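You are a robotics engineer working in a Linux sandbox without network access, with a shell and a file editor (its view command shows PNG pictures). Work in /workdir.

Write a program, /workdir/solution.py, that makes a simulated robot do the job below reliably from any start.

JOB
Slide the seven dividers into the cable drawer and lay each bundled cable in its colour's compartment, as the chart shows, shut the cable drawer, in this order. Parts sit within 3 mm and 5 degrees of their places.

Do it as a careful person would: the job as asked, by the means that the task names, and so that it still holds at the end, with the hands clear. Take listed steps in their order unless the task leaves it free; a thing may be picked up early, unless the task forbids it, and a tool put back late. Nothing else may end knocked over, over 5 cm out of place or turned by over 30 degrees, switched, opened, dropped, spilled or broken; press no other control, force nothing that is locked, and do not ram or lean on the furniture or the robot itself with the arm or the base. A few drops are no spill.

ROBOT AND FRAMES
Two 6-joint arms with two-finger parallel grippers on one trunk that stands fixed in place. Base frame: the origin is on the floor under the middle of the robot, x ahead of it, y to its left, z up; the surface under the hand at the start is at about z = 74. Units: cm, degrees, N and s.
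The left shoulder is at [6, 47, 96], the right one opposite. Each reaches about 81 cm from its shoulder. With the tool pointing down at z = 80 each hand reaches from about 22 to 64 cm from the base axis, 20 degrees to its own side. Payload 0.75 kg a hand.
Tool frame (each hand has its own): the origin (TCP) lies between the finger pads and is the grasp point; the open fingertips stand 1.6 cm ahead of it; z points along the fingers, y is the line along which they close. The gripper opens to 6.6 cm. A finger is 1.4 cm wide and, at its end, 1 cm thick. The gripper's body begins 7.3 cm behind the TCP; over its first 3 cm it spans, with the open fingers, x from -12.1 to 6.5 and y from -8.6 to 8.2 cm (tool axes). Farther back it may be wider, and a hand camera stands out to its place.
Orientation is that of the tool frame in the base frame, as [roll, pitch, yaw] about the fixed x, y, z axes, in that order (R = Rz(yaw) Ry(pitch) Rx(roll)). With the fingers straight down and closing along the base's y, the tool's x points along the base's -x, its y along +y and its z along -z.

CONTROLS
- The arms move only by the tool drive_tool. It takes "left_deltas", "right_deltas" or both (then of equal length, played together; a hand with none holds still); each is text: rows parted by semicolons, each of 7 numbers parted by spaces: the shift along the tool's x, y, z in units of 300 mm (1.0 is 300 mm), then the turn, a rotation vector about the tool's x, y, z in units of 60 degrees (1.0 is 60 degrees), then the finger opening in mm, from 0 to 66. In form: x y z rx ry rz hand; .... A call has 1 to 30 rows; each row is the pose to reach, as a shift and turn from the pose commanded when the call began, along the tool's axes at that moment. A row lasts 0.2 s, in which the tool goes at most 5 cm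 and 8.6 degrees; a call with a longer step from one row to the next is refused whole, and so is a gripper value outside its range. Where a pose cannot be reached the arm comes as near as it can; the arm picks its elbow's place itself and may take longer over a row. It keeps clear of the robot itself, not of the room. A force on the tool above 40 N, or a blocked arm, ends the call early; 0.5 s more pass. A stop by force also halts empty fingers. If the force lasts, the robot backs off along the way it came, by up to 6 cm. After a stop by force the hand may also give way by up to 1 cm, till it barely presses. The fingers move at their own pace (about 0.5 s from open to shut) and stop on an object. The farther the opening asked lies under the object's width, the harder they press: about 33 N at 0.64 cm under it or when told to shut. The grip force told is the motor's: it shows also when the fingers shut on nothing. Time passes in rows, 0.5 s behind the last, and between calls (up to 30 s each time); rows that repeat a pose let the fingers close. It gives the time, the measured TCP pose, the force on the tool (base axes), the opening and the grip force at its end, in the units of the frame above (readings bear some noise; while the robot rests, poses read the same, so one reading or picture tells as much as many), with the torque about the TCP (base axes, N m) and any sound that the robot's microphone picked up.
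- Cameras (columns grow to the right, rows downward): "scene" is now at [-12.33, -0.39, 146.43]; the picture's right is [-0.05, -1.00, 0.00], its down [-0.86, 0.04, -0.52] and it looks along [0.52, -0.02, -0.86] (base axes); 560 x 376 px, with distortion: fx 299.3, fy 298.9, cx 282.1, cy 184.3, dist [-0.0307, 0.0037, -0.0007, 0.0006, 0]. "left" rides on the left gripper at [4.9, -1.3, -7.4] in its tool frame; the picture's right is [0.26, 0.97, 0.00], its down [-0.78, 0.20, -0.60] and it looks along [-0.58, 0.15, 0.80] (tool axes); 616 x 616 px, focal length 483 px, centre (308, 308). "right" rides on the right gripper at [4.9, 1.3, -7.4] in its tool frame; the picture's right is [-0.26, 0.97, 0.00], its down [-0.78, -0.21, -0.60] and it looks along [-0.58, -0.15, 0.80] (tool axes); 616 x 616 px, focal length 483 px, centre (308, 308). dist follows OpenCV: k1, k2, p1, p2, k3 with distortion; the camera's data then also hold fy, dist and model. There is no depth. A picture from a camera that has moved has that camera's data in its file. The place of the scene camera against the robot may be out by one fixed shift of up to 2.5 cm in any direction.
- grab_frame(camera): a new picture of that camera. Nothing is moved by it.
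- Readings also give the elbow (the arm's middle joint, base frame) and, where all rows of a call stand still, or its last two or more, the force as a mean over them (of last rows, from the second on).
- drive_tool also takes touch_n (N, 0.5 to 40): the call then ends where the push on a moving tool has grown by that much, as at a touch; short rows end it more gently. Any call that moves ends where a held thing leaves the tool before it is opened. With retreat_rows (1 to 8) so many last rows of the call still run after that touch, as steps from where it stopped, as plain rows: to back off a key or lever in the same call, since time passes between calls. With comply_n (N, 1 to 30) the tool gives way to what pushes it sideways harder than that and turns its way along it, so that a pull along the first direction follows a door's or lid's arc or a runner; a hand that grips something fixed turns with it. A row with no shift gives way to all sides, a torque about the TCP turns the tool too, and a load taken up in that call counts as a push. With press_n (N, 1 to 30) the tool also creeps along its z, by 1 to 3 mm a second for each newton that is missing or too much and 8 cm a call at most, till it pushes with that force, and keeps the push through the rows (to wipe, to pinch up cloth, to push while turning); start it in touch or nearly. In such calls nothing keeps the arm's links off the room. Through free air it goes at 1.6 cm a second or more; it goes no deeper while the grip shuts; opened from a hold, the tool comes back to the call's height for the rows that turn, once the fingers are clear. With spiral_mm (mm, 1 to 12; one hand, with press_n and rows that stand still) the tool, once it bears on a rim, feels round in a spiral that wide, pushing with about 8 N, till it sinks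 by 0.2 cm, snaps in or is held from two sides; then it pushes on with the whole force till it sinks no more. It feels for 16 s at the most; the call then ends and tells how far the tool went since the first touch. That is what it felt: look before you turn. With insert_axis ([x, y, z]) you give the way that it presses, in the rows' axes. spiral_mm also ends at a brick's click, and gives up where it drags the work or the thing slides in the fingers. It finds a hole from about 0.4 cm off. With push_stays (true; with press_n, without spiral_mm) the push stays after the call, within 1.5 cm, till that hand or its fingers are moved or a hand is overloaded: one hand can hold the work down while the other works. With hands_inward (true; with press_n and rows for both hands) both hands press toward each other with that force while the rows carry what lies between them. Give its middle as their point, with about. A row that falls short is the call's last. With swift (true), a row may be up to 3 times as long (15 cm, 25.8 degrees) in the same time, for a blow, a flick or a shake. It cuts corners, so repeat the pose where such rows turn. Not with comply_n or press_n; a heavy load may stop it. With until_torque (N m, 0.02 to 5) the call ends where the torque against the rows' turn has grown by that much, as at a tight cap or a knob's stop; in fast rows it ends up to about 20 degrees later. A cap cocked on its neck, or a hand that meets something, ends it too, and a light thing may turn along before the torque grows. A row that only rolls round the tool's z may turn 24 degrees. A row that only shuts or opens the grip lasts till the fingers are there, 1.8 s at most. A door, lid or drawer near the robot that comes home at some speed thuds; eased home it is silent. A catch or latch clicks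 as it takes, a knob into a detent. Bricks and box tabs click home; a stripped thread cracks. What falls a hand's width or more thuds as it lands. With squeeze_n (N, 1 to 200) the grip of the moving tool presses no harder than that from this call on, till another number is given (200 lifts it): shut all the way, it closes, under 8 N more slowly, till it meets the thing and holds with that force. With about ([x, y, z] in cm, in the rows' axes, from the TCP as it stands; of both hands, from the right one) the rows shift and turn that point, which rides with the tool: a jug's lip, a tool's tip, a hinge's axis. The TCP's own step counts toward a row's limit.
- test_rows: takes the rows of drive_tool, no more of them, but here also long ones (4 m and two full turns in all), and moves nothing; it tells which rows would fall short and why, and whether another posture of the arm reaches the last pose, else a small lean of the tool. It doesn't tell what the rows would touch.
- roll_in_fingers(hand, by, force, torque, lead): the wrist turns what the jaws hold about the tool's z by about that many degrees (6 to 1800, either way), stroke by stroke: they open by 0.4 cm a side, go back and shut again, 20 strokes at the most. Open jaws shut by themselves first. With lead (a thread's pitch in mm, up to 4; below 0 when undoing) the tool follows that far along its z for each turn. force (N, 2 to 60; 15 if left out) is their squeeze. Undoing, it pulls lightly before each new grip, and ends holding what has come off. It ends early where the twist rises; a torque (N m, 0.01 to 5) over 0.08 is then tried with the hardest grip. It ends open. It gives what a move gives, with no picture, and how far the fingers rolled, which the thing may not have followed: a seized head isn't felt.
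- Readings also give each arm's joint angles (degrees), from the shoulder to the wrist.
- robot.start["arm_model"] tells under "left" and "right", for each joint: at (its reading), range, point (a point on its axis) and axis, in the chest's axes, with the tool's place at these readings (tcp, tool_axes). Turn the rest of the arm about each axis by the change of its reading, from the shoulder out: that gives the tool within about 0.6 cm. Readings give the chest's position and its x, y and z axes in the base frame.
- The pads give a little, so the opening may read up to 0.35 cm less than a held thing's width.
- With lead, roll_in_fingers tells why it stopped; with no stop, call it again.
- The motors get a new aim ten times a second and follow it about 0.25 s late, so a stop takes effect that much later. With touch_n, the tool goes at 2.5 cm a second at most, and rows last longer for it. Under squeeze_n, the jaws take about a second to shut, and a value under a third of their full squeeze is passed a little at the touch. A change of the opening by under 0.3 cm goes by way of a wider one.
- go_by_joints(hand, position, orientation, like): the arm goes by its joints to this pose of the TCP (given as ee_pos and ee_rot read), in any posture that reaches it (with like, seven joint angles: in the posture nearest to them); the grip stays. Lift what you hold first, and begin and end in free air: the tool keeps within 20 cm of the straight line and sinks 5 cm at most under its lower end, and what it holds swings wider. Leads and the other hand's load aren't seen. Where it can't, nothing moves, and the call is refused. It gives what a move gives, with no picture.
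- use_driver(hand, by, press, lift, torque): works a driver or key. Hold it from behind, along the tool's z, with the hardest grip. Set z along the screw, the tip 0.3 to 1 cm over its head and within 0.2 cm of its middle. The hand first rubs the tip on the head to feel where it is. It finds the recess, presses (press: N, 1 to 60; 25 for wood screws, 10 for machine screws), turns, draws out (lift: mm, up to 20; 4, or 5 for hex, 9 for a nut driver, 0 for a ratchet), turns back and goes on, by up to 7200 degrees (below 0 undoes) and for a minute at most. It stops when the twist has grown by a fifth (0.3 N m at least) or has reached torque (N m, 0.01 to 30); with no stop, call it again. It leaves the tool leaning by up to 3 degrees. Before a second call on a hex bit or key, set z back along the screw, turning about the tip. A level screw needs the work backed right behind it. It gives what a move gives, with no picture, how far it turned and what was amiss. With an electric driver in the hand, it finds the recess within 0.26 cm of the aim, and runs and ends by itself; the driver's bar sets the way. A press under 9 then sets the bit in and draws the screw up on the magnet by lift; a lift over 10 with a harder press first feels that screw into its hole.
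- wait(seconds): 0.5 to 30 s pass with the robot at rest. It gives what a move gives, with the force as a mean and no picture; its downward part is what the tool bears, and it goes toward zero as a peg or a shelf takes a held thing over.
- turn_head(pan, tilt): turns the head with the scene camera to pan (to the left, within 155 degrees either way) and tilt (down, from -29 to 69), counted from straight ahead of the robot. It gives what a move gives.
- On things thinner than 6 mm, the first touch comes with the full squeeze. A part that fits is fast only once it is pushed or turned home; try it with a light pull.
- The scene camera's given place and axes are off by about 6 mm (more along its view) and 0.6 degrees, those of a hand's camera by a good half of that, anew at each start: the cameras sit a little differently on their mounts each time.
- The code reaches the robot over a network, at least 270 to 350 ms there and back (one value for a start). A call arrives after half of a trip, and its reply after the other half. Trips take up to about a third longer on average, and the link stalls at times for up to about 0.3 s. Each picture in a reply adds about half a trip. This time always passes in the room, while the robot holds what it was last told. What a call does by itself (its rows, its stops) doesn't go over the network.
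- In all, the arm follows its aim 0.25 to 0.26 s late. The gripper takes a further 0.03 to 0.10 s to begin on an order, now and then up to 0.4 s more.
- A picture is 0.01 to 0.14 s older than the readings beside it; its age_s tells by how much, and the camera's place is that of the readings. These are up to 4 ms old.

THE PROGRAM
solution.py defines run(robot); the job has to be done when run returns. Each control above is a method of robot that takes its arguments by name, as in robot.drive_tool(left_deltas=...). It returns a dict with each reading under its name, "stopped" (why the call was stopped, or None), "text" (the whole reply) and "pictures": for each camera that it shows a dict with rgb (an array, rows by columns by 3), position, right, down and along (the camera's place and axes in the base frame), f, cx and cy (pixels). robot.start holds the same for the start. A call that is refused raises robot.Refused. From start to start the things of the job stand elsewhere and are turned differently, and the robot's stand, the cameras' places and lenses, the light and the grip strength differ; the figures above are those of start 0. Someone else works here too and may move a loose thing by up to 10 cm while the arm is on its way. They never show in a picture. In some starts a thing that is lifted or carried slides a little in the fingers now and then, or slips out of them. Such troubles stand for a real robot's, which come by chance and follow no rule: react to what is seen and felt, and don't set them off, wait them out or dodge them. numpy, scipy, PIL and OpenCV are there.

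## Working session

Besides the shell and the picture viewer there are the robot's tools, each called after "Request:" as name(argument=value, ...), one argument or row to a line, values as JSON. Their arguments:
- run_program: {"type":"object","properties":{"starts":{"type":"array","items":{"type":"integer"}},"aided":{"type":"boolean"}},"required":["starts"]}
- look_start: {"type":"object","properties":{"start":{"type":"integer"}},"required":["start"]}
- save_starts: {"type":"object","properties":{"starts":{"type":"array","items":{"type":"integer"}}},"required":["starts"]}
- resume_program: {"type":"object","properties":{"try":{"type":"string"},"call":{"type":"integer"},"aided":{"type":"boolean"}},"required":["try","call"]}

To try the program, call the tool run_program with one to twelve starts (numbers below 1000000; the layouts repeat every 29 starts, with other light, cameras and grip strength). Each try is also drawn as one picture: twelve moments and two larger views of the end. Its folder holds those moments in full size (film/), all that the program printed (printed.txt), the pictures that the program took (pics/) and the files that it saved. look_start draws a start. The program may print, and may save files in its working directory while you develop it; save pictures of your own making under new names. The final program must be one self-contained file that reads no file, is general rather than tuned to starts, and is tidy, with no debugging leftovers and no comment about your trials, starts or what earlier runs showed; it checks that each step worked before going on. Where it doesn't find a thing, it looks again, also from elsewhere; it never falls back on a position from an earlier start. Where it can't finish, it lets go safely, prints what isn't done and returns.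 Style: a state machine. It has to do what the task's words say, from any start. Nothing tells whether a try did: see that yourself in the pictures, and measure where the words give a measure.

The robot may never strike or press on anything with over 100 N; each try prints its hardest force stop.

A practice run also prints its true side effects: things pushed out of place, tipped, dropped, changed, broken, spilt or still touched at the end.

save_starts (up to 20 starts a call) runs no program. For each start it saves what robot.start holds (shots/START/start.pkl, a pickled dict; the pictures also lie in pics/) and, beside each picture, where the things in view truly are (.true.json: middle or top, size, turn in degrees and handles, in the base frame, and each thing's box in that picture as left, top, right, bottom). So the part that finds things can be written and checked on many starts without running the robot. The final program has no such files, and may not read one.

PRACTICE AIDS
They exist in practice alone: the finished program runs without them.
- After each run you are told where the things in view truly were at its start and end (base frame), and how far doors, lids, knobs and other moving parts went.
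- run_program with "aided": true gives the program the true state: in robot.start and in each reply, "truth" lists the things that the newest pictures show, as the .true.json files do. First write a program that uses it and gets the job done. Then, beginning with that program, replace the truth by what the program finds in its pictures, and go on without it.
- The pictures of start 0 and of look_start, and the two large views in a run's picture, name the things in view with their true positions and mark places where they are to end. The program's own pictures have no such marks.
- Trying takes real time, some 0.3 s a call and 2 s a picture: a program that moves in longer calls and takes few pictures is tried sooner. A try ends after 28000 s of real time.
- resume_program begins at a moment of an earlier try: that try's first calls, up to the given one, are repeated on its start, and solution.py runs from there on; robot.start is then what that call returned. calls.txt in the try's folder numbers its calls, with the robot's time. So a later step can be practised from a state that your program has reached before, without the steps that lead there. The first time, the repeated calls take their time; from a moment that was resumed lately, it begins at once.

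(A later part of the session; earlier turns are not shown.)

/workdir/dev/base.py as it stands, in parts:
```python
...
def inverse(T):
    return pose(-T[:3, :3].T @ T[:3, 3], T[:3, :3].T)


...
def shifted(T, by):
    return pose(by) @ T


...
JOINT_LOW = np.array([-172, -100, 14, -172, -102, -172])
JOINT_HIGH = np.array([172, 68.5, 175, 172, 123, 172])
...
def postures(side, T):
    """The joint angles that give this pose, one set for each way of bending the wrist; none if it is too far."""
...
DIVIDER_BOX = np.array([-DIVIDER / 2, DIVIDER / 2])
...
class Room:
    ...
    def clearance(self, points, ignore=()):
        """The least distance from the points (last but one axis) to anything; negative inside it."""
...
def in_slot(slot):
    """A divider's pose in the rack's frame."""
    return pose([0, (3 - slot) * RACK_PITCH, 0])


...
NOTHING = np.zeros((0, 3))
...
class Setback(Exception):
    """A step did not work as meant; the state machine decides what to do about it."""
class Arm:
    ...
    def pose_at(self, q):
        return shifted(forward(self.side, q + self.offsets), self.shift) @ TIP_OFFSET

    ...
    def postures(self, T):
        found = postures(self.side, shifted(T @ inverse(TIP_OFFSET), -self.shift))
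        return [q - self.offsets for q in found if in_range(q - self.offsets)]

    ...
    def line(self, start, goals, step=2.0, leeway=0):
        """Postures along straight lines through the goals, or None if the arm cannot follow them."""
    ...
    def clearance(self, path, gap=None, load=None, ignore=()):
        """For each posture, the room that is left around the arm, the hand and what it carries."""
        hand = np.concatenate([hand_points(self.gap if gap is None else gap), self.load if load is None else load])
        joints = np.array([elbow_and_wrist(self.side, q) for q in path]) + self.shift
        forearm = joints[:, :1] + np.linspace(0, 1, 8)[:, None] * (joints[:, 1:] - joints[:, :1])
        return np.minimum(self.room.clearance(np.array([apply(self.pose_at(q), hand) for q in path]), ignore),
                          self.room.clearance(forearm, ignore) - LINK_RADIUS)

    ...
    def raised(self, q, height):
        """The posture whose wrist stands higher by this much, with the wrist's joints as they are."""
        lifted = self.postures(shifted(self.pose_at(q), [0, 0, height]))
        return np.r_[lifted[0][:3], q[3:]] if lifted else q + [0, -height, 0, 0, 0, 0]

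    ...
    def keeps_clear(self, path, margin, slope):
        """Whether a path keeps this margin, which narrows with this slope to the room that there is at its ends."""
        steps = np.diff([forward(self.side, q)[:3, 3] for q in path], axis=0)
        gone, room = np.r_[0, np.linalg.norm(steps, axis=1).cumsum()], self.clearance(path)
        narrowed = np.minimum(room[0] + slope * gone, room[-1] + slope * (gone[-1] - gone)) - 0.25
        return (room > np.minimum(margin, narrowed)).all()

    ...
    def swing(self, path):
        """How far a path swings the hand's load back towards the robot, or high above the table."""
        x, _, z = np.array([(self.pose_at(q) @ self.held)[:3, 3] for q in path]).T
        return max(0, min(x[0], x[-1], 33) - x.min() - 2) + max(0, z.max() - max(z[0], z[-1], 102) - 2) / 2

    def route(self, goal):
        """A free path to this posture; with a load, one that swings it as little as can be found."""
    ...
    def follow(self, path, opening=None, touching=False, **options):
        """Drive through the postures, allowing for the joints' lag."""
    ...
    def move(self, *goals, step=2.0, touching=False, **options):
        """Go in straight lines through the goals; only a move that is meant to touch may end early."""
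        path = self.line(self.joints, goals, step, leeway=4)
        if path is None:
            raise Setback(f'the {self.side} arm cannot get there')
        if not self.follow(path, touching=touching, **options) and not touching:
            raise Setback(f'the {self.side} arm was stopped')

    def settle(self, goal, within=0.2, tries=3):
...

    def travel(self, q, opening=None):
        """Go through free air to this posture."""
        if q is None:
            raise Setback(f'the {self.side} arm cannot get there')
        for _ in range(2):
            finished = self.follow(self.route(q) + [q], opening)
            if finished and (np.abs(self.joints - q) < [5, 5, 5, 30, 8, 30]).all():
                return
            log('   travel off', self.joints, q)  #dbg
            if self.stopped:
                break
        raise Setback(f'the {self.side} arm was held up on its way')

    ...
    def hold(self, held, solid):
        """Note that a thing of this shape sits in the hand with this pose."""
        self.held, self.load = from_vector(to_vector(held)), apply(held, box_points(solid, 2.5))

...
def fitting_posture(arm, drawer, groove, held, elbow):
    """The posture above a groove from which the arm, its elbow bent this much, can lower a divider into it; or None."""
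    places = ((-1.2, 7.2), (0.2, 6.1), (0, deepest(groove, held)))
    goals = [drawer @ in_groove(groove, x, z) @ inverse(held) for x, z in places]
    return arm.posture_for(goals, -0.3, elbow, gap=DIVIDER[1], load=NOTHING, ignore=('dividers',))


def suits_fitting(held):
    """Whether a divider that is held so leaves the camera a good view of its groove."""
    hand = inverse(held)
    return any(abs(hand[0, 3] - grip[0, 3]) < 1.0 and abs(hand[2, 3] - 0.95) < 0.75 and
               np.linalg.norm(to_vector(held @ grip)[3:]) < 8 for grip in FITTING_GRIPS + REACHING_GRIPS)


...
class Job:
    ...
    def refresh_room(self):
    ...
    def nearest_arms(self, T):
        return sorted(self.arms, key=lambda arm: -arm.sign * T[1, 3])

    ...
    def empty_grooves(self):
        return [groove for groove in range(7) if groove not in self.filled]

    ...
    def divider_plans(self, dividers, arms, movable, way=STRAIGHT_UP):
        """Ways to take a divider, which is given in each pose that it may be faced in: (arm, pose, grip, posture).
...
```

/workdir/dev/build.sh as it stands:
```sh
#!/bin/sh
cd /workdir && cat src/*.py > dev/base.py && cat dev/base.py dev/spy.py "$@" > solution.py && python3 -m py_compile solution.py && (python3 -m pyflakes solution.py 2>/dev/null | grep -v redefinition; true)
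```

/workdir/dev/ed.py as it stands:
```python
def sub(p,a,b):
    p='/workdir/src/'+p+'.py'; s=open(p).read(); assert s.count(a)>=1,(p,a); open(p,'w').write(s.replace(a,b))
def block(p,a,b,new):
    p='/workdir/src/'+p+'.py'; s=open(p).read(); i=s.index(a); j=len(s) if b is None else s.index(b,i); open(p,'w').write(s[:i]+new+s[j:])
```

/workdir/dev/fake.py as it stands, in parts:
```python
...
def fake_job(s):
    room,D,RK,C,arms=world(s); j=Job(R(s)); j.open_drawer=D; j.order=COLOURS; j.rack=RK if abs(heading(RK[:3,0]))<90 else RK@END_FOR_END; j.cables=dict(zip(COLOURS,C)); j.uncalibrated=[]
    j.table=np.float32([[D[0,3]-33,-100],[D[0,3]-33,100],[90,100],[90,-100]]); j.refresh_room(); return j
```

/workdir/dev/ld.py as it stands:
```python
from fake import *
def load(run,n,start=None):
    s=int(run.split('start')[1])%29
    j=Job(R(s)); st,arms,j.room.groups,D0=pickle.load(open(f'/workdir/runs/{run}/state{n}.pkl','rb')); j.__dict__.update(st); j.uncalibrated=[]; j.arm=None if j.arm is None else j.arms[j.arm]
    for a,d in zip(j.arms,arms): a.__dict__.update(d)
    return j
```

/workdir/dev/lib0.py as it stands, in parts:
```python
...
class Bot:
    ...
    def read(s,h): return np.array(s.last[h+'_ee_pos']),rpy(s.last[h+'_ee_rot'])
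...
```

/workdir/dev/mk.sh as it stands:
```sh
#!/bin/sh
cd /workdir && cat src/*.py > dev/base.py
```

View /workdir/dev/v.png

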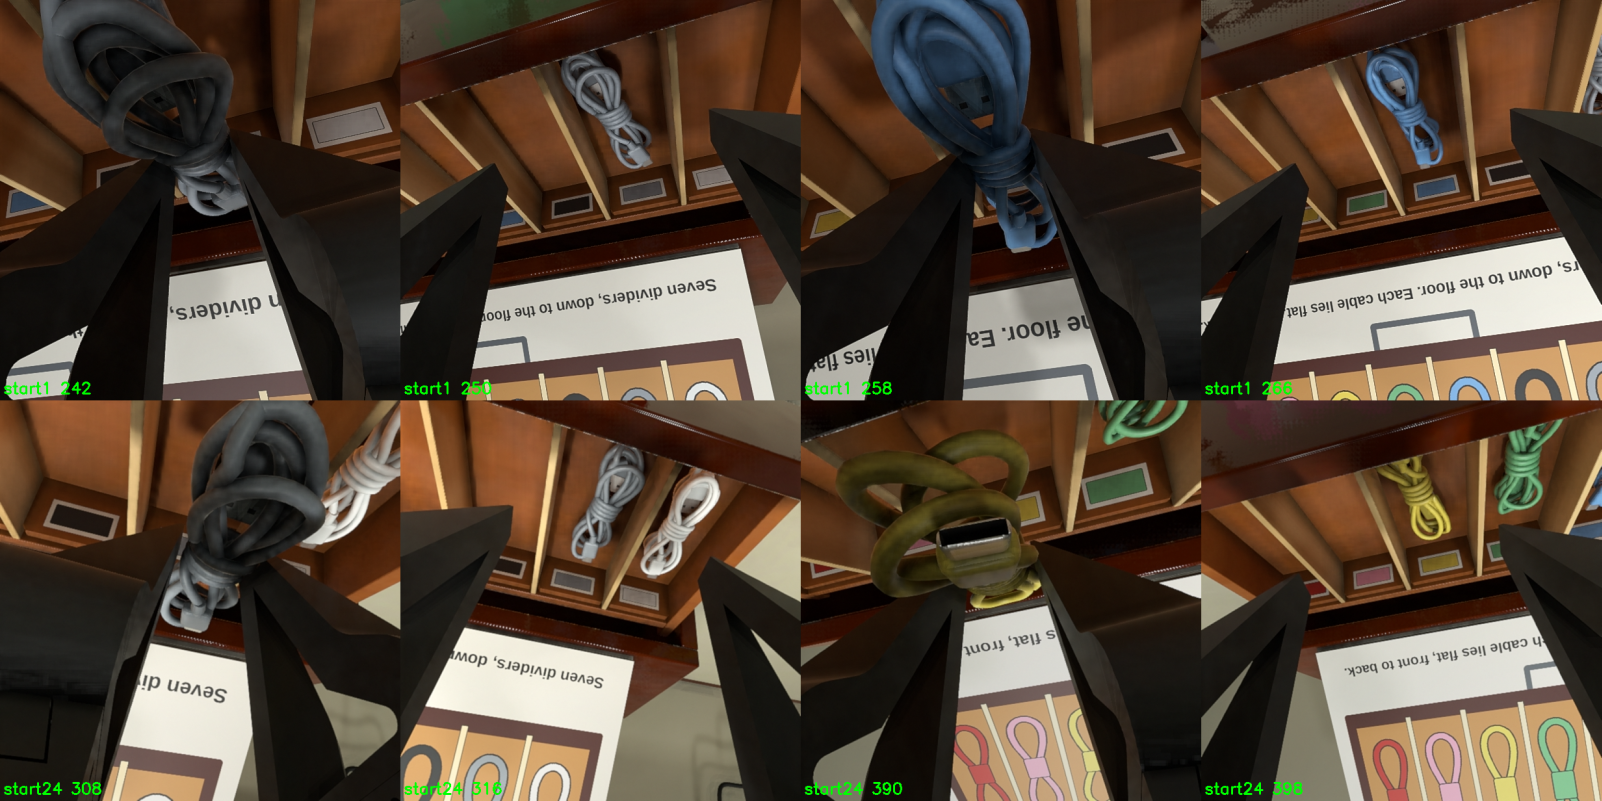

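```bash
cd /workdir && cat > dev/t_ro.py <<'E'
from ld import *
import time,collections,sys
C=collections.Counter(); last=[]
def lg(*a):
    if a[0]=='    route': last.append(a[1])
base.log=lg
rows=[];t0=time.time()
for s in map(int,sys.argv[1:]):
    j=fake_job(s); out=[]
    for k in range(7):
        j.refresh_room(); div=j.rack@in_slot(j.slots[0]); plan=next(j.divider_plans([div],j.nearest_arms(div),['stray']),None)
        arm,div,grip,q=plan; j.slots.pop(0); j.refresh_room()
        arm.joints=arm.line(q,[div@grip,shifted(div@grip,[0,0,5])])[-1]; arm.gap=.3; arm.hold(inverse(grip),DIVIDER_BOX)
        g,q2=next(((g,q) for g in j.empty_grooves() for q in [fitting_posture(arm,j.drawer,g,arm.held,37)] if q is not None),(None,None))
        if g is None or not suits_fitting(arm.held): j.filled.append(j.empty_grooves()[0]); arm.held=None; arm.load=NOTHING; continue
        try:
            p=arm.route(q2); tier=next(m for m,sl in((3,.4),(1.8,.2),(.7,.03)) if arm.keeps_clear(np.array([arm.joints]+p),m,sl))
            out.append((tier,len(p),round(float(arm.swing(p)),1))); C[tier]+=1
        except Setback: out.append('none'); C['none']+=1
        j.filled.append(g); arm.held=None; arm.load=NOTHING
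    print(s,out)
print(C,time.time()-t0)
E
cd dev; sh mk.sh; python3 t_ro.py 9 1 13 24 0 8 11 20 > /tmp/a.txt; cat /tmp/a.txt; cd ..; python3 - <<'E'
import sys; sys.path.insert(0,'dev')
from ed import *
block('g_arm',"    def raised(","    def keeps_clear(",'''    def raised(self, q, height):
        """The posture that holds the hand higher by this much; if that twists the wrist, one that raises the wrist."""
        lifted = sorted(self.postures(shifted(self.pose_at(q), [0, 0, height])), key=lambda other: np.abs(other - q).max())
        if not lifted:
            return q + [0, -height, 0, 0, 0, 0]
        return lifted[0] if np.abs(lifted[0] - q).max() < 45 else np.r_[lifted[0][:3], q[3:]]

    def detours(self, start, goal, tries):
        """Lists of postures to go by, the plainest first."""
        yield []
        for height in (4, 7, 12):
            up, over, down = (self.raised(q, height) for q in (start, (start + goal) / 2, goal))
            yield from ([over], [up], [down], [up, down])
        up, down = self.raised(start, 4), self.raised(goal, 4)
        for spread in np.linspace(0.3, 1.5, tries):
            middle = (start + goal) / 2 + [0, -8, 0, 0, 0, 0] + self.random.normal(0, [15, 15, 15, 25, 25, 25]) * spread
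            middle = np.clip(middle, JOINT_LOW + 1, JOINT_HIGH - 1)
            yield [up, middle, down] if self.random.random() < 0.6 else [middle]

''')
E
cd dev; sh mk.sh; python3 t_ro.py 9 1 13 24 0 8 11 20
```

```text
9 ['none', (0.7, 26, 0.0), (3, 28, 0.0), (1.8, 19, 0.0), (3, 18, 0.0)]
1 ['none', (0.7, 29, 0.0), (0.7, 26, 0.0), (3, 19, 0.0), (3, 19, 0.0)]
13 [(1.8, 27, 0.0), (0.7, 22, 0.0), (0.7, 17, 0.0), (3, 17, 0.0), (3, 12, 0.0), (3, 17, 0.0)]
24 [(1.8, 24, 0.0), (1.8, 26, 0.0)]
0 [(1.8, 24, 0.0), (0.7, 18, 0.0), (1.8, 17, 0.0), (1.8, 13, 0.0), (1.8, 11, 0.0)]
8 [(0.7, 14, 0.0), (1.8, 12, 0.0), (1.8, 26, 0.0)]
11 [(1.8, 27, 0.0), (0.7, 28, 0.0)]
20 [(0.7, 12, 0.0), (1.8, 12, 0.0)]
Counter({1.8: 12, 0.7: 9, 3: 7, 'none': 2}) 118.87397599220276
9 [(1.8, 37, 0.0), (1.8, 29, 0.0), (3, 26, 0.0), (3, 19, 0.0), (3, 21, 0.0)]
1 [(0.7, 37, 0.0), (1.8, 33, 0.0), (1.8, 30, 0.0), (1.8, 28, 0.0), (1.8, 30, 0.0)]
13 [(0.7, 31, 0.0), (1.8, 19, 0.0), (1.8, 24, 0.0), (1.8, 15, 0.0), (3, 17, 0.0), (1.8, 15, 0.0)]
24 [(1.8, 33, 0.0), (1.8, 28, 0.0)]
0 [(1.8, 19, 0.0), (1.8, 23, 0.0), (1.8, 13, 0.0), (3, 17, 0.0), (1.8, 17, 0.0)]
8 [(1.8, 12, 0.0), (3, 11, 0.0), (1.8, 27, 0.0)]
11 [(1.8, 36, 0.0), (1.8, 30, 0.0)]
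20 [(0.7, 10, 0.0), (1.8, 8, 0.0)]
Counter({1.8: 21, 3: 6, 0.7: 3}) 88.58875608444214
```

```bash
cd /workdir && python3 - <<'E'
import sys; sys.path.insert(0,'dev')
from ed import *
sub('g_arm','''            raise Setback(f'the {self.side} arm cannot get there')
        for _ in range(2):
            finished = self.follow(self.route(q)''','''            raise Setback(f'the {self.side} arm cannot get there')
        self.gain_room()
        for _ in range(2):
            finished = self.follow(self.route(q)''')
sub('g_arm','''    def travel(self, q, opening=None):''','''    def gain_room(self):
        """In a tight place, go up a little if that gives more room."""
        path = self.line(self.joints, [shifted(self.pose, [0, 0, 3])], 1.0) or []
        room = self.clearance([self.joints, *path])
        if room[0] < 1.5 and room.min() > room[0] - 0.2 and room[-1] > room[0] + 0.4:
            self.follow(path, touching=True)

    def travel(self, q, opening=None):''')
E
sed -n '/SETBACK/,+0p' runs/029_start9/log.txt; grep -n -B12 -A6 "travel off" runs/029_start9/log.txt | cut -c1-170; sed -n 183,188p runs/029_start9/calls.txt
```

```text
SETBACK carry_divider the right arm finds no free way 39
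205-take_divider 172 398.1
206-  rack 5 [ 0.  -0.2  2. ] 0.68 true [-0.21  0.15  0.   -0.76]
207-  take 177 [-0.05  0.22 -0.29 -0.48  0.03 -0.49] 393 0.88 true [-0.15 -0.08  0.29 -0.27]
208-   hand [-0.02  0.02 -0.01 -0.3  -0.27  0.57]
209-   gap 0.28 0.4 True
210-lift_divider 179 414.2
211-carry_divider 180 416.4
212-     held [ 0.01 -0.01 -0.23  0.09 -0.51  0.31] 144 0.97
213-hand_over 181 416.4
214-  pass right [32.78  0.   90.  ] [-90. -20. -30.] [ 41.69  28.03 122.91 -40.08 -61.22 -87.47]
215-     held [ 0.01 -0.04  0.22 -0.37  1.69  0.26] 141 0.93
216-   !! 185 drive_tool 0]
217:   travel off [-20.1   -2.14 129.83  24.01   1.19 -50.36] [ -28.9    24.77  137.38   66.19  -79.08 -108.35]
218-  take 187 [-1.04 -0.02  0.32  1.55 -0.98 -0.42] 409 0.86 true [  1.18   0.02  -0.5  -89.28]
219-  take 189 [-0.05  0.17 -0.24 -0.55 -0.05  0.37] 276 0.93 true [  1.24  -0.15  -0.26 -89.33]
220-   hand [ 0.    0.15  0.03 -0.29  0.04 -0.36]
221-   gap 0.28 0.4 False
222-carry_divider 197 459.0
223-     held [ 0.14 -0.03  0.16 -0.13 -0.65 -0.26] 124 0.8
183 425.4 s grab_frame
184 427.1 s drive_tool
185 432.0 s drive_tool
186 436.9 s drive_tool
187 437.1 s grab_frame
188 440.2 s drive_tool
```

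```bash
cd /workdir && cat > dev/final.sh <<'E'
#!/bin/sh
# tidy build: the sources without the lines that are marked for development
cd /workdir && cat src/*.py | grep -v '#dbg$' | python3 -c "
import sys,re
s=sys.stdin.read(); s=re.sub(r'\n{4,}','\n\n\n',s).rstrip()+'\n'; open('solution.py','w').write(s)" && python3 -m py_compile solution.py && (python3 -m pyflakes solution.py 2>/dev/null; true)
E
chmod +x dev/final.sh; dev/final.sh; wc -l solution.py; mkdir -p keep; cp solution.py keep/tidy_030.py; cp -r src keep/src_030; dev/build.sh
```

```text
2186 solution.py
```

Request:
run_program(
  starts=[87,90,91,95,98,107,103,109],
  aided=true,
)

```text
start 87: the program ran to its end; ended at 1134 s after 491 calls; force stops 0; side effects: none; picture: runs/030_start87/film.png
truly, at the start (base frame, cm): divider middle [35.3, -31.3, 76.6], turned -68.0 degrees; divider middle [36.5, -34.1, 76.6], turned -68.0 degrees; divider middle [37.7, -37.0, 76.6], turned -68.0 degrees; divider middle [38.9, -39.9, 76.6], turned -68.0 degrees; divider middle [40.0, -42.7, 76.6], turned -68.0 degrees; divider middle [41.2, -45.6, 76.6], turned -68.0 degrees; divider middle [42.4, -48.5, 76.6], turned -68.0 degrees; bundled cable middle [43.8, -2.3, 75.1], turned 103.0 degrees; bundled cable middle [37.0, -24.3, 75.1], turned 7.0 degrees; bundled cable middle [33.8, 38.1, 75.1], turned -102.0 degrees; bundled cable middle [36.1, -15.2, 75.1], turned 168.0 degrees; bundled cable middle [36.0, 8.8, 75.1], turned -168.0 degrees; bundled cable middle [42.5, 22.6, 75.1], turned -152.0 degrees; bundled cable middle [29.9, -2.6, 75.1], turned -70.0 degrees; bundled cable middle [45.7, 41.1, 75.1], turned 167.0 degrees; cable drawer middle [53.4, -6.5, 77.1], slid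 to 17.0 (shut 0.0, open 17.0)
truly, at the end (base frame, cm): 
truly, parts that move: cable drawer slides from 0 (shut) to 170 (open) mm: 170 at the start, 7.1 to 170 on the way, 7.1 at the end
Done.

start 90: the program ran to its end; ended at 1173 s after 502 calls; force stops 0; side effects: none; picture: runs/030_start90/film.png
truly, at the start (base frame, cm): divider middle [38.1, -16.9, 76.6], turned -81.0 degrees; divider middle [38.6, -20.0, 76.6], turned -81.0 degrees; divider middle [39.1, -23.0, 76.6], turned -81.0 degrees; divider middle [39.6, -26.1, 76.6], turned -81.0 degrees; divider middle [40.0, -29.2, 76.6], turned -81.0 degrees; divider middle [40.5, -32.2, 76.6], turned -81.0 degrees; divider middle [41.0, -35.3, 76.6], turned -81.0 degrees; bundled cable middle [40.1, 3.8, 75.1], turned -91.0 degrees; bundled cable middle [43.0, -10.2, 75.1], turned -2.0 degrees; bundled cable middle [40.2, 54.4, 75.1], turned -166.0 degrees; bundled cable middle [30.7, -5.8, 75.1], turned -84.0 degrees; bundled cable middle [46.2, 17.7, 75.1], turned 0.0 degrees; bundled cable middle [38.9, 40.3, 75.1], turned -14.0 degrees; bundled cable middle [33.8, 16.6, 75.1], turned 176.0 degrees; bundled cable middle [43.3, 30.2, 75.1], turned -36.0 degrees; cable drawer middle [58.4, 8.5, 77.1], slid to 17.0 (shut 0.0, open 17.0)
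truly, at the end (base frame, cm): 
truly, parts that move: cable drawer slides from 0 (shut) to 170 (open) mm: 170 at the start, 25.6 to 170 on the way, 25.6 at the end
Done.

start 91: the program ran to its end; ended at 1205 s after 489 calls; force stops 0; side effects: none; picture: runs/030_start91/film.png
truly, at the start (base frame, cm): divider middle [36.8, -29.1, 76.6], turned -83.0 degrees; divider middle [37.2, -32.2, 76.6], turned -83.0 degrees; divider middle [37.6, -35.2, 76.6], turned -83.0 degrees; divider middle [37.9, -38.3, 76.6], turned -83.0 degrees; divider middle [38.3, -41.4, 76.6], turned -83.0 degrees; divider middle [38.7, -44.5, 76.6], turned -83.0 degrees; divider middle [39.0, -47.6, 76.6], turned -83.0 degrees; bundled cable middle [44.4, -12.8, 75.1], turned 176.0 degrees; bundled cable middle [49.3, -25.7, 75.1], turned 94.0 degrees; bundled cable middle [45.3, 37.5, 75.1], turned -130.0 degrees; bundled cable middle [36.5, -21.9, 75.1], turned 172.0 degrees; bundled cable middle [38.4, 12.3, 75.1], turned 44.0 degrees; bundled cable middle [35.3, 24.0, 75.1], turned -1.0 degrees; bundled cable middle [38.8, -4.4, 75.1], turned -163.0 degrees; bundled cable middle [49.5, 7.6, 75.1], turned 91.0 degrees; cable drawer middle [58.4, -11.5, 77.1], slid to 17.0 (shut 0.0, open 17.0)
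truly, at the end (base frame, cm): divider middle [77.2, -5.5, 77.8], turned -90.0 degrees; divider middle [77.1, 6.5, 77.8], turned 90.0 degrees; divider middle [77.2, 0.5, 77.8], turned 90.0 degrees; bundled cable middle [76.9, 9.5, 76.9], turned -177.0 degrees; bundled cable middle [75.5, 3.3, 76.9], turned -5.0 degrees; bundled cable middle [76.1, -2.4, 76.9], turned 179.0 degrees; bundled cable middle [75.9, -8.7, 76.9], turned 0.0 degrees; cable drawer middle [75.4, -11.5, 77.1], slid to -0.0 (shut 0.0, open 17.0); slotted block middle [37.9, -38.4, 74.9], turned -84.0 degrees; gadget plug middle [49.5, 59.6, 74.4], turned -90.0 degrees
truly, parts that move: cable drawer slides from 0 (shut) to 170 (open) mm: 170 at the start, -0 to 170 on the way, -0 at the end
hand_over: the right hand lost what it held
Done.

start 95: the program ran to its end; ended at 1163 s after 484 calls; force stops 0; side effects: none; picture: runs/030_start95/film.png
truly, at the start (base frame, cm): divider middle [36.3, -20.0, 76.6], turned -97.0 degrees; divider middle [36.0, -23.1, 76.6], turned -97.0 degrees; divider middle [35.6, -26.1, 76.6], turned -97.0 degrees; divider middle [35.2, -29.2, 76.6], turned -97.0 degrees; divider middle [34.8, -32.3, 76.6], turned -97.0 degrees; divider middle [34.5, -35.4, 76.6], turned -97.0 degrees; divider middle [34.1, -38.5, 76.6], turned -97.0 degrees; bundled cable middle [29.9, 13.0, 75.1], turned -131.0 degrees; bundled cable middle [32.0, -10.3, 75.1], turned 28.0 degrees; bundled cable middle [31.0, 49.3, 75.1], turned -6.0 degrees; bundled cable middle [34.0, 2.4, 75.1], turned -1.0 degrees; bundled cable middle [41.9, 15.5, 75.1], turned 137.0 degrees; bundled cable middle [32.6, 31.3, 75.1], turned -5.0 degrees; bundled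 cable middle [49.8, 38.3, 75.1], turned -113.0 degrees; bundled cable middle [39.4, 25.0, 75.1], turned -2.0 degrees; cable drawer middle [53.4, 3.5, 77.1], slid to 17.0 (shut 0.0, open 17.0)
truly, at the end (base frame, cm): 
truly, parts that move: cable drawer slides from 0 (shut) to 170 (open) mm: 170 at the start, 9.7 to 170 on the way, 9.7 at the end
Done.

start 98: the program ran to its end; ended at 1205 s after 486 calls; force stops 0; side effects: none; picture: runs/030_start98/film.png
truly, at the start (base frame, cm): divider middle [36.1, -10.2, 76.6], turned -78.0 degrees; divider middle [36.8, -13.2, 76.6], turned -78.0 degrees; divider middle [37.4, -16.2, 76.6], turned -78.0 degrees; divider middle [38.1, -19.3, 76.6], turned -78.0 degrees; divider middle [38.7, -22.3, 76.6], turned -78.0 degrees; divider middle [39.4, -25.3, 76.6], turned -78.0 degrees; divider middle [40.0, -28.4, 76.6], turned -78.0 degrees; bundled cable middle [28.6, 18.7, 75.1], turned -68.0 degrees; bundled cable middle [40.8, -2.9, 75.1], turned -176.0 degrees; bundled cable middle [46.4, 44.2, 75.1], turned -76.0 degrees; bundled cable middle [35.6, 5.4, 75.1], turned -136.0 degrees; bundled cable middle [43.6, 53.9, 75.1], turned 16.0 degrees; bundled cable middle [30.4, 32.3, 75.1], turned -18.0 degrees; bundled cable middle [38.9, 16.2, 75.1], turned -148.0 degrees; bundled cable middle [34.8, 46.6, 75.1], turned 176.0 degrees; cable drawer middle [53.4, 13.5, 77.1], slid to 17.0 (shut 0.0, open 17.0)
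truly, at the end (base frame, cm): bundled cable middle [71.7, -7.3, 76.9], turned -174.0 degrees; cable drawer middle [70.4, 13.5, 77.1], slid to -0.0 (shut 0.0, open 17.0); slotted block middle [38.0, -19.7, 74.9], turned -76.0 degrees
truly, parts that move: cable drawer slides from 0 (shut) to 170 (open) mm: 170 at the start, -0 to 170 on the way, -0 at the end
lift_divider: the right hand lost what it held
Done.

start 107: the program ran to its end; ended at 1093 s after 466 calls; force stops 0; side effects: none; picture: runs/030_start107/film.png
truly, at the start (base frame, cm): divider middle [36.9, -15.2, 76.6], turned -95.0 degrees; divider middle [36.7, -18.2, 76.6], turned -95.0 degrees; divider middle [36.4, -21.3, 76.6], turned -95.0 degrees; divider middle [36.1, -24.4, 76.6], turned -95.0 degrees; divider middle [35.8, -27.5, 76.6], turned -95.0 degrees; divider middle [35.6, -30.6, 76.6], turned -95.0 degrees; divider middle [35.3, -33.7, 76.6], turned -95.0 degrees; bundled cable middle [31.2, 9.2, 75.1], turned 170.0 degrees; bundled cable middle [38.8, -2.7, 75.1], turned 168.0 degrees; bundled cable middle [45.3, 41.8, 75.1], turned 137.0 degrees; bundled cable middle [33.5, 3.7, 75.1], turned -180.0 degrees; bundled cable middle [40.4, 21.9, 75.1], turned -13.0 degrees; bundled cable middle [32.6, 40.6, 75.1], turned -68.0 degrees; bundled cable middle [28.4, 20.5, 75.1], turned -99.0 degrees; bundled cable middle [37.9, 30.0, 75.1], turned -26.0 degrees; cable drawer middle [53.4, 8.5, 77.1], slid to 17.0 (shut 0.0, open 17.0)
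truly, at the end (base frame, cm): 
truly, parts that move: cable drawer slides from 0 (shut) to 170 (open) mm: 170 at the start, 25.8 to 170 on the way, 25.8 at the end
Done.

start 103: the program ran to its end; ended at 1083 s after 448 calls; force stops 0; side effects: none; picture: runs/030_start103/film.png
truly, at the start (base frame, cm): divider middle [33.6, -21.6, 76.6], turned -75.0 degrees; divider middle [34.4, -24.6, 76.6], turned -75.0 degrees; divider middle [35.2, -27.6, 76.6], turned -75.0 degrees; divider middle [36.0, -30.6, 76.6], turned -75.0 degrees; divider middle [36.8, -33.6, 76.6], turned -75.0 degrees; divider middle [37.6, -36.5, 76.6], turned -75.0 degrees; divider middle [38.4, -39.5, 76.6], turned -75.0 degrees; bundled cable middle [32.8, -6.6, 75.1], turned -168.0 degrees; bundled cable middle [29.5, 4.4, 75.1], turned -58.0 degrees; bundled cable middle [34.1, 30.4, 75.1], turned 147.0 degrees; bundled cable middle [40.2, -14.4, 75.1], turned 174.0 degrees; bundled cable middle [41.2, 13.1, 75.1], turned 48.0 degrees; bundled cable middle [29.7, 16.9, 75.1], turned -100.0 degrees; bundled cable middle [43.6, -4.3, 75.1], turned -105.0 degrees; bundled cable middle [40.7, 43.2, 75.1], turned 122.0 degrees; cable drawer middle [53.4, -6.5, 77.1], slid to 17.0 (shut 0.0, open 17.0)
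truly, at the end (base frame, cm): 
truly, parts that move: cable drawer slides from 0 (shut) to 170 (open) mm: 170 at the start, 167.3 to 170 on the way, 170 at the end
put_aside: what the hand held had to be put down again
survey: not everything is in sight
survey: not everything is in sight
put_aside: what the hand held had to be put down again
survey: not everything is in sight
survey: not everything is in sight
survey: not everything is in sight
survey: not everything is in sight
survey: not everything is in sight
survey: not everything is in sight
survey: not everything is in sight
survey: not everything is in sight
survey: not everything is in sight
survey: not everything is in sight
survey: not everything is in sight
survey: not everything is in sight
Not done: the black cable, the blue cable, the green cable, the yellow cable, the pink cable, the red cable, shutting the drawer

start 109: the program ran to its end; ended at 1343 s after 594 calls; force stops 0; side effects: none; picture: runs/030_start109/film.png
truly, at the start (base frame, cm): divider middle [35.9, -29.8, 76.6], turned -90.0 degrees; divider middle [35.9, -32.9, 76.6], turned -90.0 degrees; divider middle [36.0, -36.0, 76.6], turned -90.0 degrees; divider middle [36.0, -39.1, 76.6], turned -90.0 degrees; divider middle [36.0, -42.2, 76.6], turned -90.0 degrees; divider middle [36.1, -45.3, 76.6], turned -90.0 degrees; divider middle [36.1, -48.4, 76.6], turned -90.0 degrees; bundled cable middle [34.5, -4.0, 75.1], turned -177.0 degrees; bundled cable middle [43.2, -18.9, 75.1], turned 113.0 degrees; bundled cable middle [31.7, 43.8, 75.1], turned 27.0 degrees; bundled cable middle [32.5, -12.5, 75.1], turned -167.0 degrees; bundled cable middle [44.5, 11.3, 75.1], turned 88.0 degrees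; bundled cable middle [36.1, 26.0, 75.1], turned -150.0 degrees; bundled cable middle [34.6, 1.2, 75.1], turned -176.0 degrees; bundled cable middle [32.6, 9.1, 75.1], turned -173.0 degrees; cable drawer middle [53.4, -6.5, 77.1], slid to 17.0 (shut 0.0, open 17.0)
truly, at the end (base frame, cm): 
truly, parts that move: cable drawer slides from 0 (shut) to 170 (open) mm: 170 at the start, 170 to 170 on the way, 170 at the end
put_aside: what the hand held had to be put down again
put_aside: what the hand held had to be put down again
put_aside: what the hand held had to be put down again
put_aside: what the hand held had to be put down again
put_aside: what the hand held had to be put down again
put_aside: what the hand held had to be put down again
put_aside: what the hand held had to be put down again
put_aside: what the hand held had to be put down again
put_aside: what the hand held had to be put down again
put_aside: what the hand held had to be put down again
put_aside: what the hand held had to be put down again
put_aside: what the hand held had to be put down again
put_aside: what the hand held had to be put down again
put_aside: what the hand held had to be put down again
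put_aside: what the hand held had to be put down again
put_aside: what the hand held had to be put down again
Not done: the grey cable, the blue cable, the green cable, the yellow cable, the pink cable, the red cable, shutting the drawer
```

```bash
cd /workdir && for r in 87 90 95 107 91 98; do echo "== $r"; sed -n '/^shut/,$p' runs/030_start$r/log.txt | cut -c1-150; done; python3 - <<'E'
from PIL import Image
import glob
ims=[Image.open(sorted(glob.glob(f'/workdir/runs/030_start{r}/film/*.png'))[-1]).convert('RGB') for r in (87,90,95,107)]
print(ims[0].size)
w,h=ims[0].size
o=Image.new('RGB',(2*w,2*h))
for i,m in enumerate(ims): o.paste(m,(i%2*w,i//2*h))
o.save('/workdir/dev/v.png')
E
```

```text
== 87
shut 477 1087.1
  felt 0.4 -0.35367267559330373 [-13.   -8.9   4.6]
  felt 0.8 -0.06382958920720613 [-13.3  -8.3   5.2]
  felt 1.2000000000000002 0.01368050004320516 [-21.6 -12.5   8.6]
  slid 17.0 short -0.01368050004320516 F [-21.6 -12.5   8.6]
  depth 16.3 0.7706498951781972
== 90
shut 488 1123.2
  felt 0.4 -0.32003204489403114 [-16.1   8.2   5.9]
  felt 0.8 -0.05066845512401679 [-15.6   9.    5.4]
  felt 1.2000000000000002 0.039889298576778386 [-29.2  14.5   9.8]
  slid 17.0 short -0.039889298576778386 F [-29.2  14.5   9.8]
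  depth 16.3 0.8174703004891684
== 95
shut 469 1108.3
  felt 0.4 -0.5510143895883663 [-11.3   9.    5.1]
  felt 0.8 -0.20646779043143845 [-9.8  5.6  3.8]
  felt 1.2000000000000002 0.053324258480989616 [-11.6   6.1   5. ]
  felt 1.6 0.057189708896132244 [-21.1  11.2   8.1]
  slid 17.0 short -0.057189708896132244 F [-21.1  11.2   8.1]
  depth 16.3 0.7913347309573725
== 107
shut 451 1040.9
  felt 0.4 -0.5500803116068287 [-12.1   6.4   4.3]
  felt 0.8 -0.235018365604461 [-12.8   6.9   4.9]
  felt 1.2000000000000002 -0.06578545169111558 [-15.8   5.7   4.5]
  felt 1.6 -0.0804556215488283 [-25.3  12.3   8.4]
  slid 17.0 short 0.0804556215488283 F [-25.3  12.3   8.4]
  depth 16.3 0.7744234800838574
== 91
shut 477 1168.1
  felt 0.4 0.014818803964859536 [-13.7  -6.    5.7]
  felt 0.8 0.042922948148130045 [-28.3 -11.7  12.2]
  slid 17.0 short -0.042922948148130045 F [-28.3 -11.7  12.2]
  depth 16.2 0.8015373864430467
== 98
shut 473 1161.0
  felt 0.4 -0.08934689926433755 [-12.    5.3   5.1]
  felt 0.8 0.16139625118944498 [-17.5   7.8   8.6]
  felt 1.2000000000000002 0.16141904665827173 [-27.8  10.9  11.8]
  slid 17.0 short -0.16141904665827173 F [-27.8  10.9  11.8]
  depth 16.3 0.7594689028651294
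(640, 400)
```

View /workdir/dev/v.png

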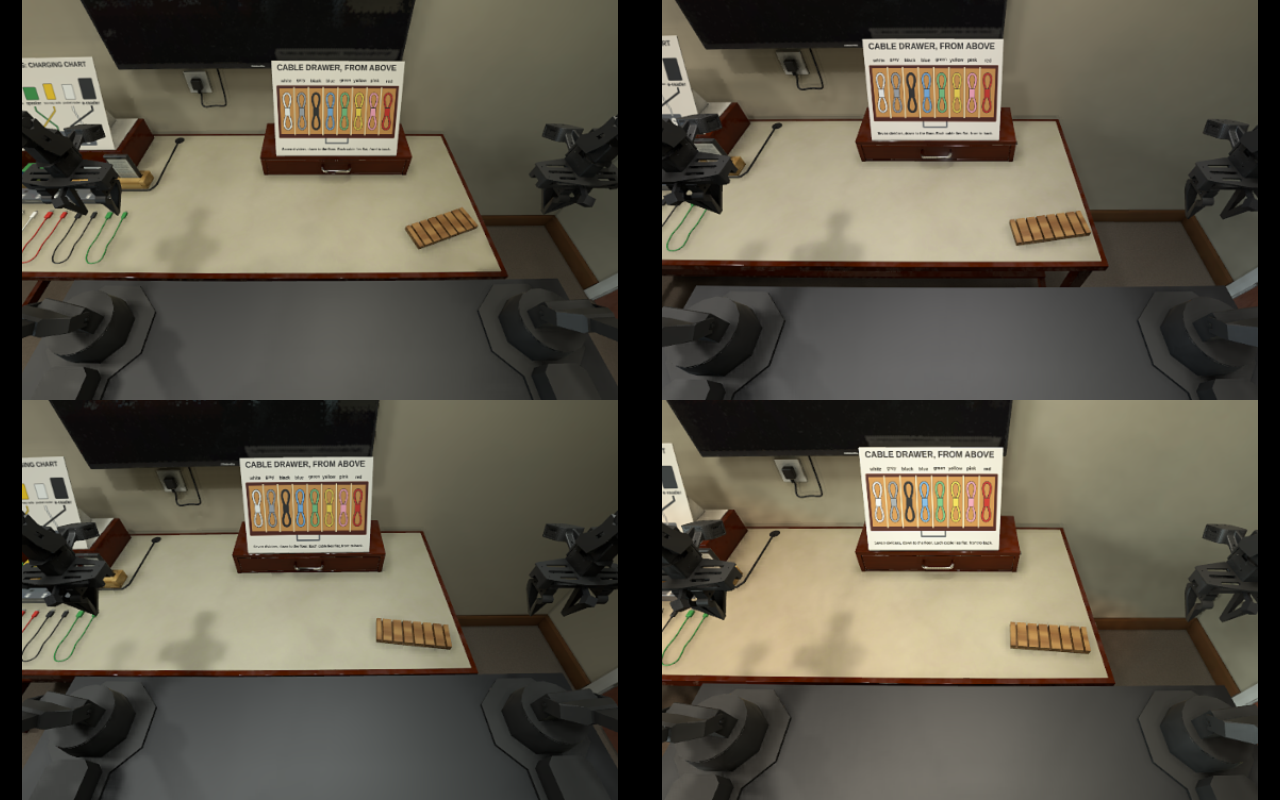

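```bash
cd /workdir && wc -l src/*.py && cat src/i_cables.py
```

```text
    75 src/a_head.py
    46 src/b_kin.py
    84 src/c_shapes.py
    64 src/c_z_room.py
   150 src/d_vision.py
    82 src/e_drawer.py
    63 src/f_divider.py
   140 src/f_z_colour.py
    79 src/f_zz_scene.py
   116 src/f_zzz_stray.py
   319 src/g_arm.py
   267 src/h_dividers.py
   113 src/i_cables.py
   632 src/j_job.py
  2230 total
# ------------------------------------------------------------------ handling cables

CABLE_Z = TABLE_Z + CABLE[2] / 2
CABLE_BOX = np.array([-CABLE / 2, CABLE / 2])
CABLE_STAND_OFF = pose([0, 0, -5])
CABLE_WAIST, LETTING_GO = 2.0, 0.7
DRAWER_DROPS, TABLE_DROPS = np.arange(0.4, 3.1, 0.2), (0.2, 0.8)


def cable_grip(arm, lean, roll):
    """A hand's pose on a cable's waist.  The fingertips reach below its widest part."""
    return pose([0, 0, -0.5 + lean / 300], attitude(0, lean, -arm.sign * roll))


def picking(arm, cable, grip, name):
    """How the arm can pick up a cable with this grip: (posture, the cable's pose as faced, opening, way out); or None."""
    way = arm.room.way_out(apply(cable, box_points(CABLE_BOX, 1.0)), (name, 'table'))
    for opening, faced in itertools.product(() if way is None else (4.8, 3.7), (cable, cable @ END_FOR_END)):
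        hand = faced @ grip
        goals = [hand @ CABLE_STAND_OFF, hand, *(shifted(hand, shift) for shift in way)]
        q = arm.posture_for(goals, 0.5, gap=opening, load=NOTHING, ignore=(name, 'table'))
        if q is not None:
            return q, faced, opening, way
    return None


def laying(arm, place, held, drops, width=CABLE_WAIST):
    """How the arm can lay a held cable in this place: (posture, the cable's pose when let go); or None."""
    askew = (place @ inverse(held))[:3, 2] @ place[:3, 1]
    for drop, nearer in sorted(itertools.product(drops, (0, 0.8, 1.4)), key=lambda pair: pair[0] + 0.7 * pair[1]):
        let_go = place @ pose([-nearer, 2 * askew, drop])
        goals = [shifted(let_go, [0, 0, rise]) @ inverse(held) for rise in (5.5 - drop, 0)]
        q = arm.posture_for(goals, 0.0, gap=width + LETTING_GO, load=apply(held, box_points(CABLE_BOX, 2.5)))
        if q is not None:
            return q, let_go
    return None


def laying_grips(arms, place):
    """The (arm, grip) pairs that lay a cable here most gently: with the least roll, from the least height."""
    options = []
    for roll in (0, 6, 12):
        for arm, lean in itertools.product(arms, (20, 26, 32, 38, 44, 50)):
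            grip = cable_grip(arm, lean, roll)
            if laying(arm, place, inverse(grip), DRAWER_DROPS[-1:]):
                drop = laying(arm, place, inverse(grip), DRAWER_DROPS)[1][2, 3] - place[2, 3]
                options.append((drop + roll / 8, arm, grip))
        least = min((option[0] for option in options), default=np.inf)
        if least < 2:
            break
    return [option[1:] for option in sorted(options, key=lambda option: option[0]) if option[0] < max(least + 0.5, 1.5)]


def in_compartment(index):
    """A cable's pose in the drawer's frame."""
    return pose([0, compartment_y(index), CABLE[2] / 2])


def sight_cable(arm, guess, colour, hiding):
    """The pose of a cable that lies near the guess, as the hand's camera shows it."""
    cable, score = fit_cable(arm.look(), guess, colour, hiding)
    log('  sight', colour, arm.robot.n, to_vector(inverse(guess) @ cable)[[0, 1, 5]], round(float(score), 2), 'true', true_cable(arm, cable, colour))  #dbg
    if score < 0.35 or np.linalg.norm((cable - guess)[:3, 3]) > 2.8:
        raise Setback(f'the {colour} cable is not where it was')
    return cable


def take_cable(arm, cable, grip):
    """Close on a cable that the hand stands off from."""
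    arm.move(cable @ grip @ pose([0, 0, -4]), cable @ grip @ pose([0, 0, -1.5]), step=0.8)
    arm.move(cable @ grip, step=0.5, touching=True)
    log('   hand', to_vector(inverse(cable @ grip) @ arm.pose))  #dbg
    arm.grip(SHUT)
    log('   gap', arm.gap)  #dbg
    if not 1.2 < arm.gap < 3.6:
        raise Setback('the fingers missed the cable')
    arm.hold(pose(to_vector(inverse(arm.pose) @ cable @ grip)[:3] * [1, 0, 1]) @ inverse(grip), CABLE_BOX)


def set_down(arm, let_go):
    """Lower the held cable to this pose, let go of it and rise."""
    goal = let_go @ inverse(arm.held)
    for height in (3.0, 1.2, 0.5):
        arm.move(shifted(goal, [0, 0, height]), step=0.6, touching=True)
    arm.move(goal, step=0.3, touching=True)
    log('   lowered', to_vector(inverse(let_go) @ arm.pose @ arm.held), arm.gap)  #dbg
    arm.let_go(arm.gap + LETTING_GO)
    log('   opened', arm.gap, arm.opening)  #dbg
    arm.rise(5.5)


# ------------------------------------------------------------------ sliding the drawer

OVERTRAVEL = {0.0: 3.3, TRAVEL: 1.7}


def sliding(arms, drawer, start, end):
    """How shut fingers can slide the drawer between two depths: (arm, posture, first pose, last pose, retreat); or None.

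    They push on the front beside the handle, and pull on the inside of the front."""
    pushing = end > start
    retreat = drawer[:3, :3] @ ([-2.0, 0, 1.0] if pushing else [2.0, 0, 3.5])
    for y, lean in itertools.product((9, 15, 21), (55, 62) if pushing else (28, 35, 42, 48)):
        x = PANEL_X - 0.73 if pushing else -HALF_INSIDE + lean / 14
        for arm in arms:
            first, last = (drawer @ pose([x + depth, arm.sign * y, 3.8], attitude(0, lean)) for depth in (start, end))
            goals = [shifted(first, retreat + [0, 0, 1]), shifted(first, retreat * [1, 1, 0]), last, shifted(last, retreat)]
            q = arm.posture_for(goals, -0.3, gap=SHUT, ignore=('drawer',))
            if q is not None and arm.postures(shifted(last, -retreat)):
                return arm, q, goals[1], last, retreat
    return None
```

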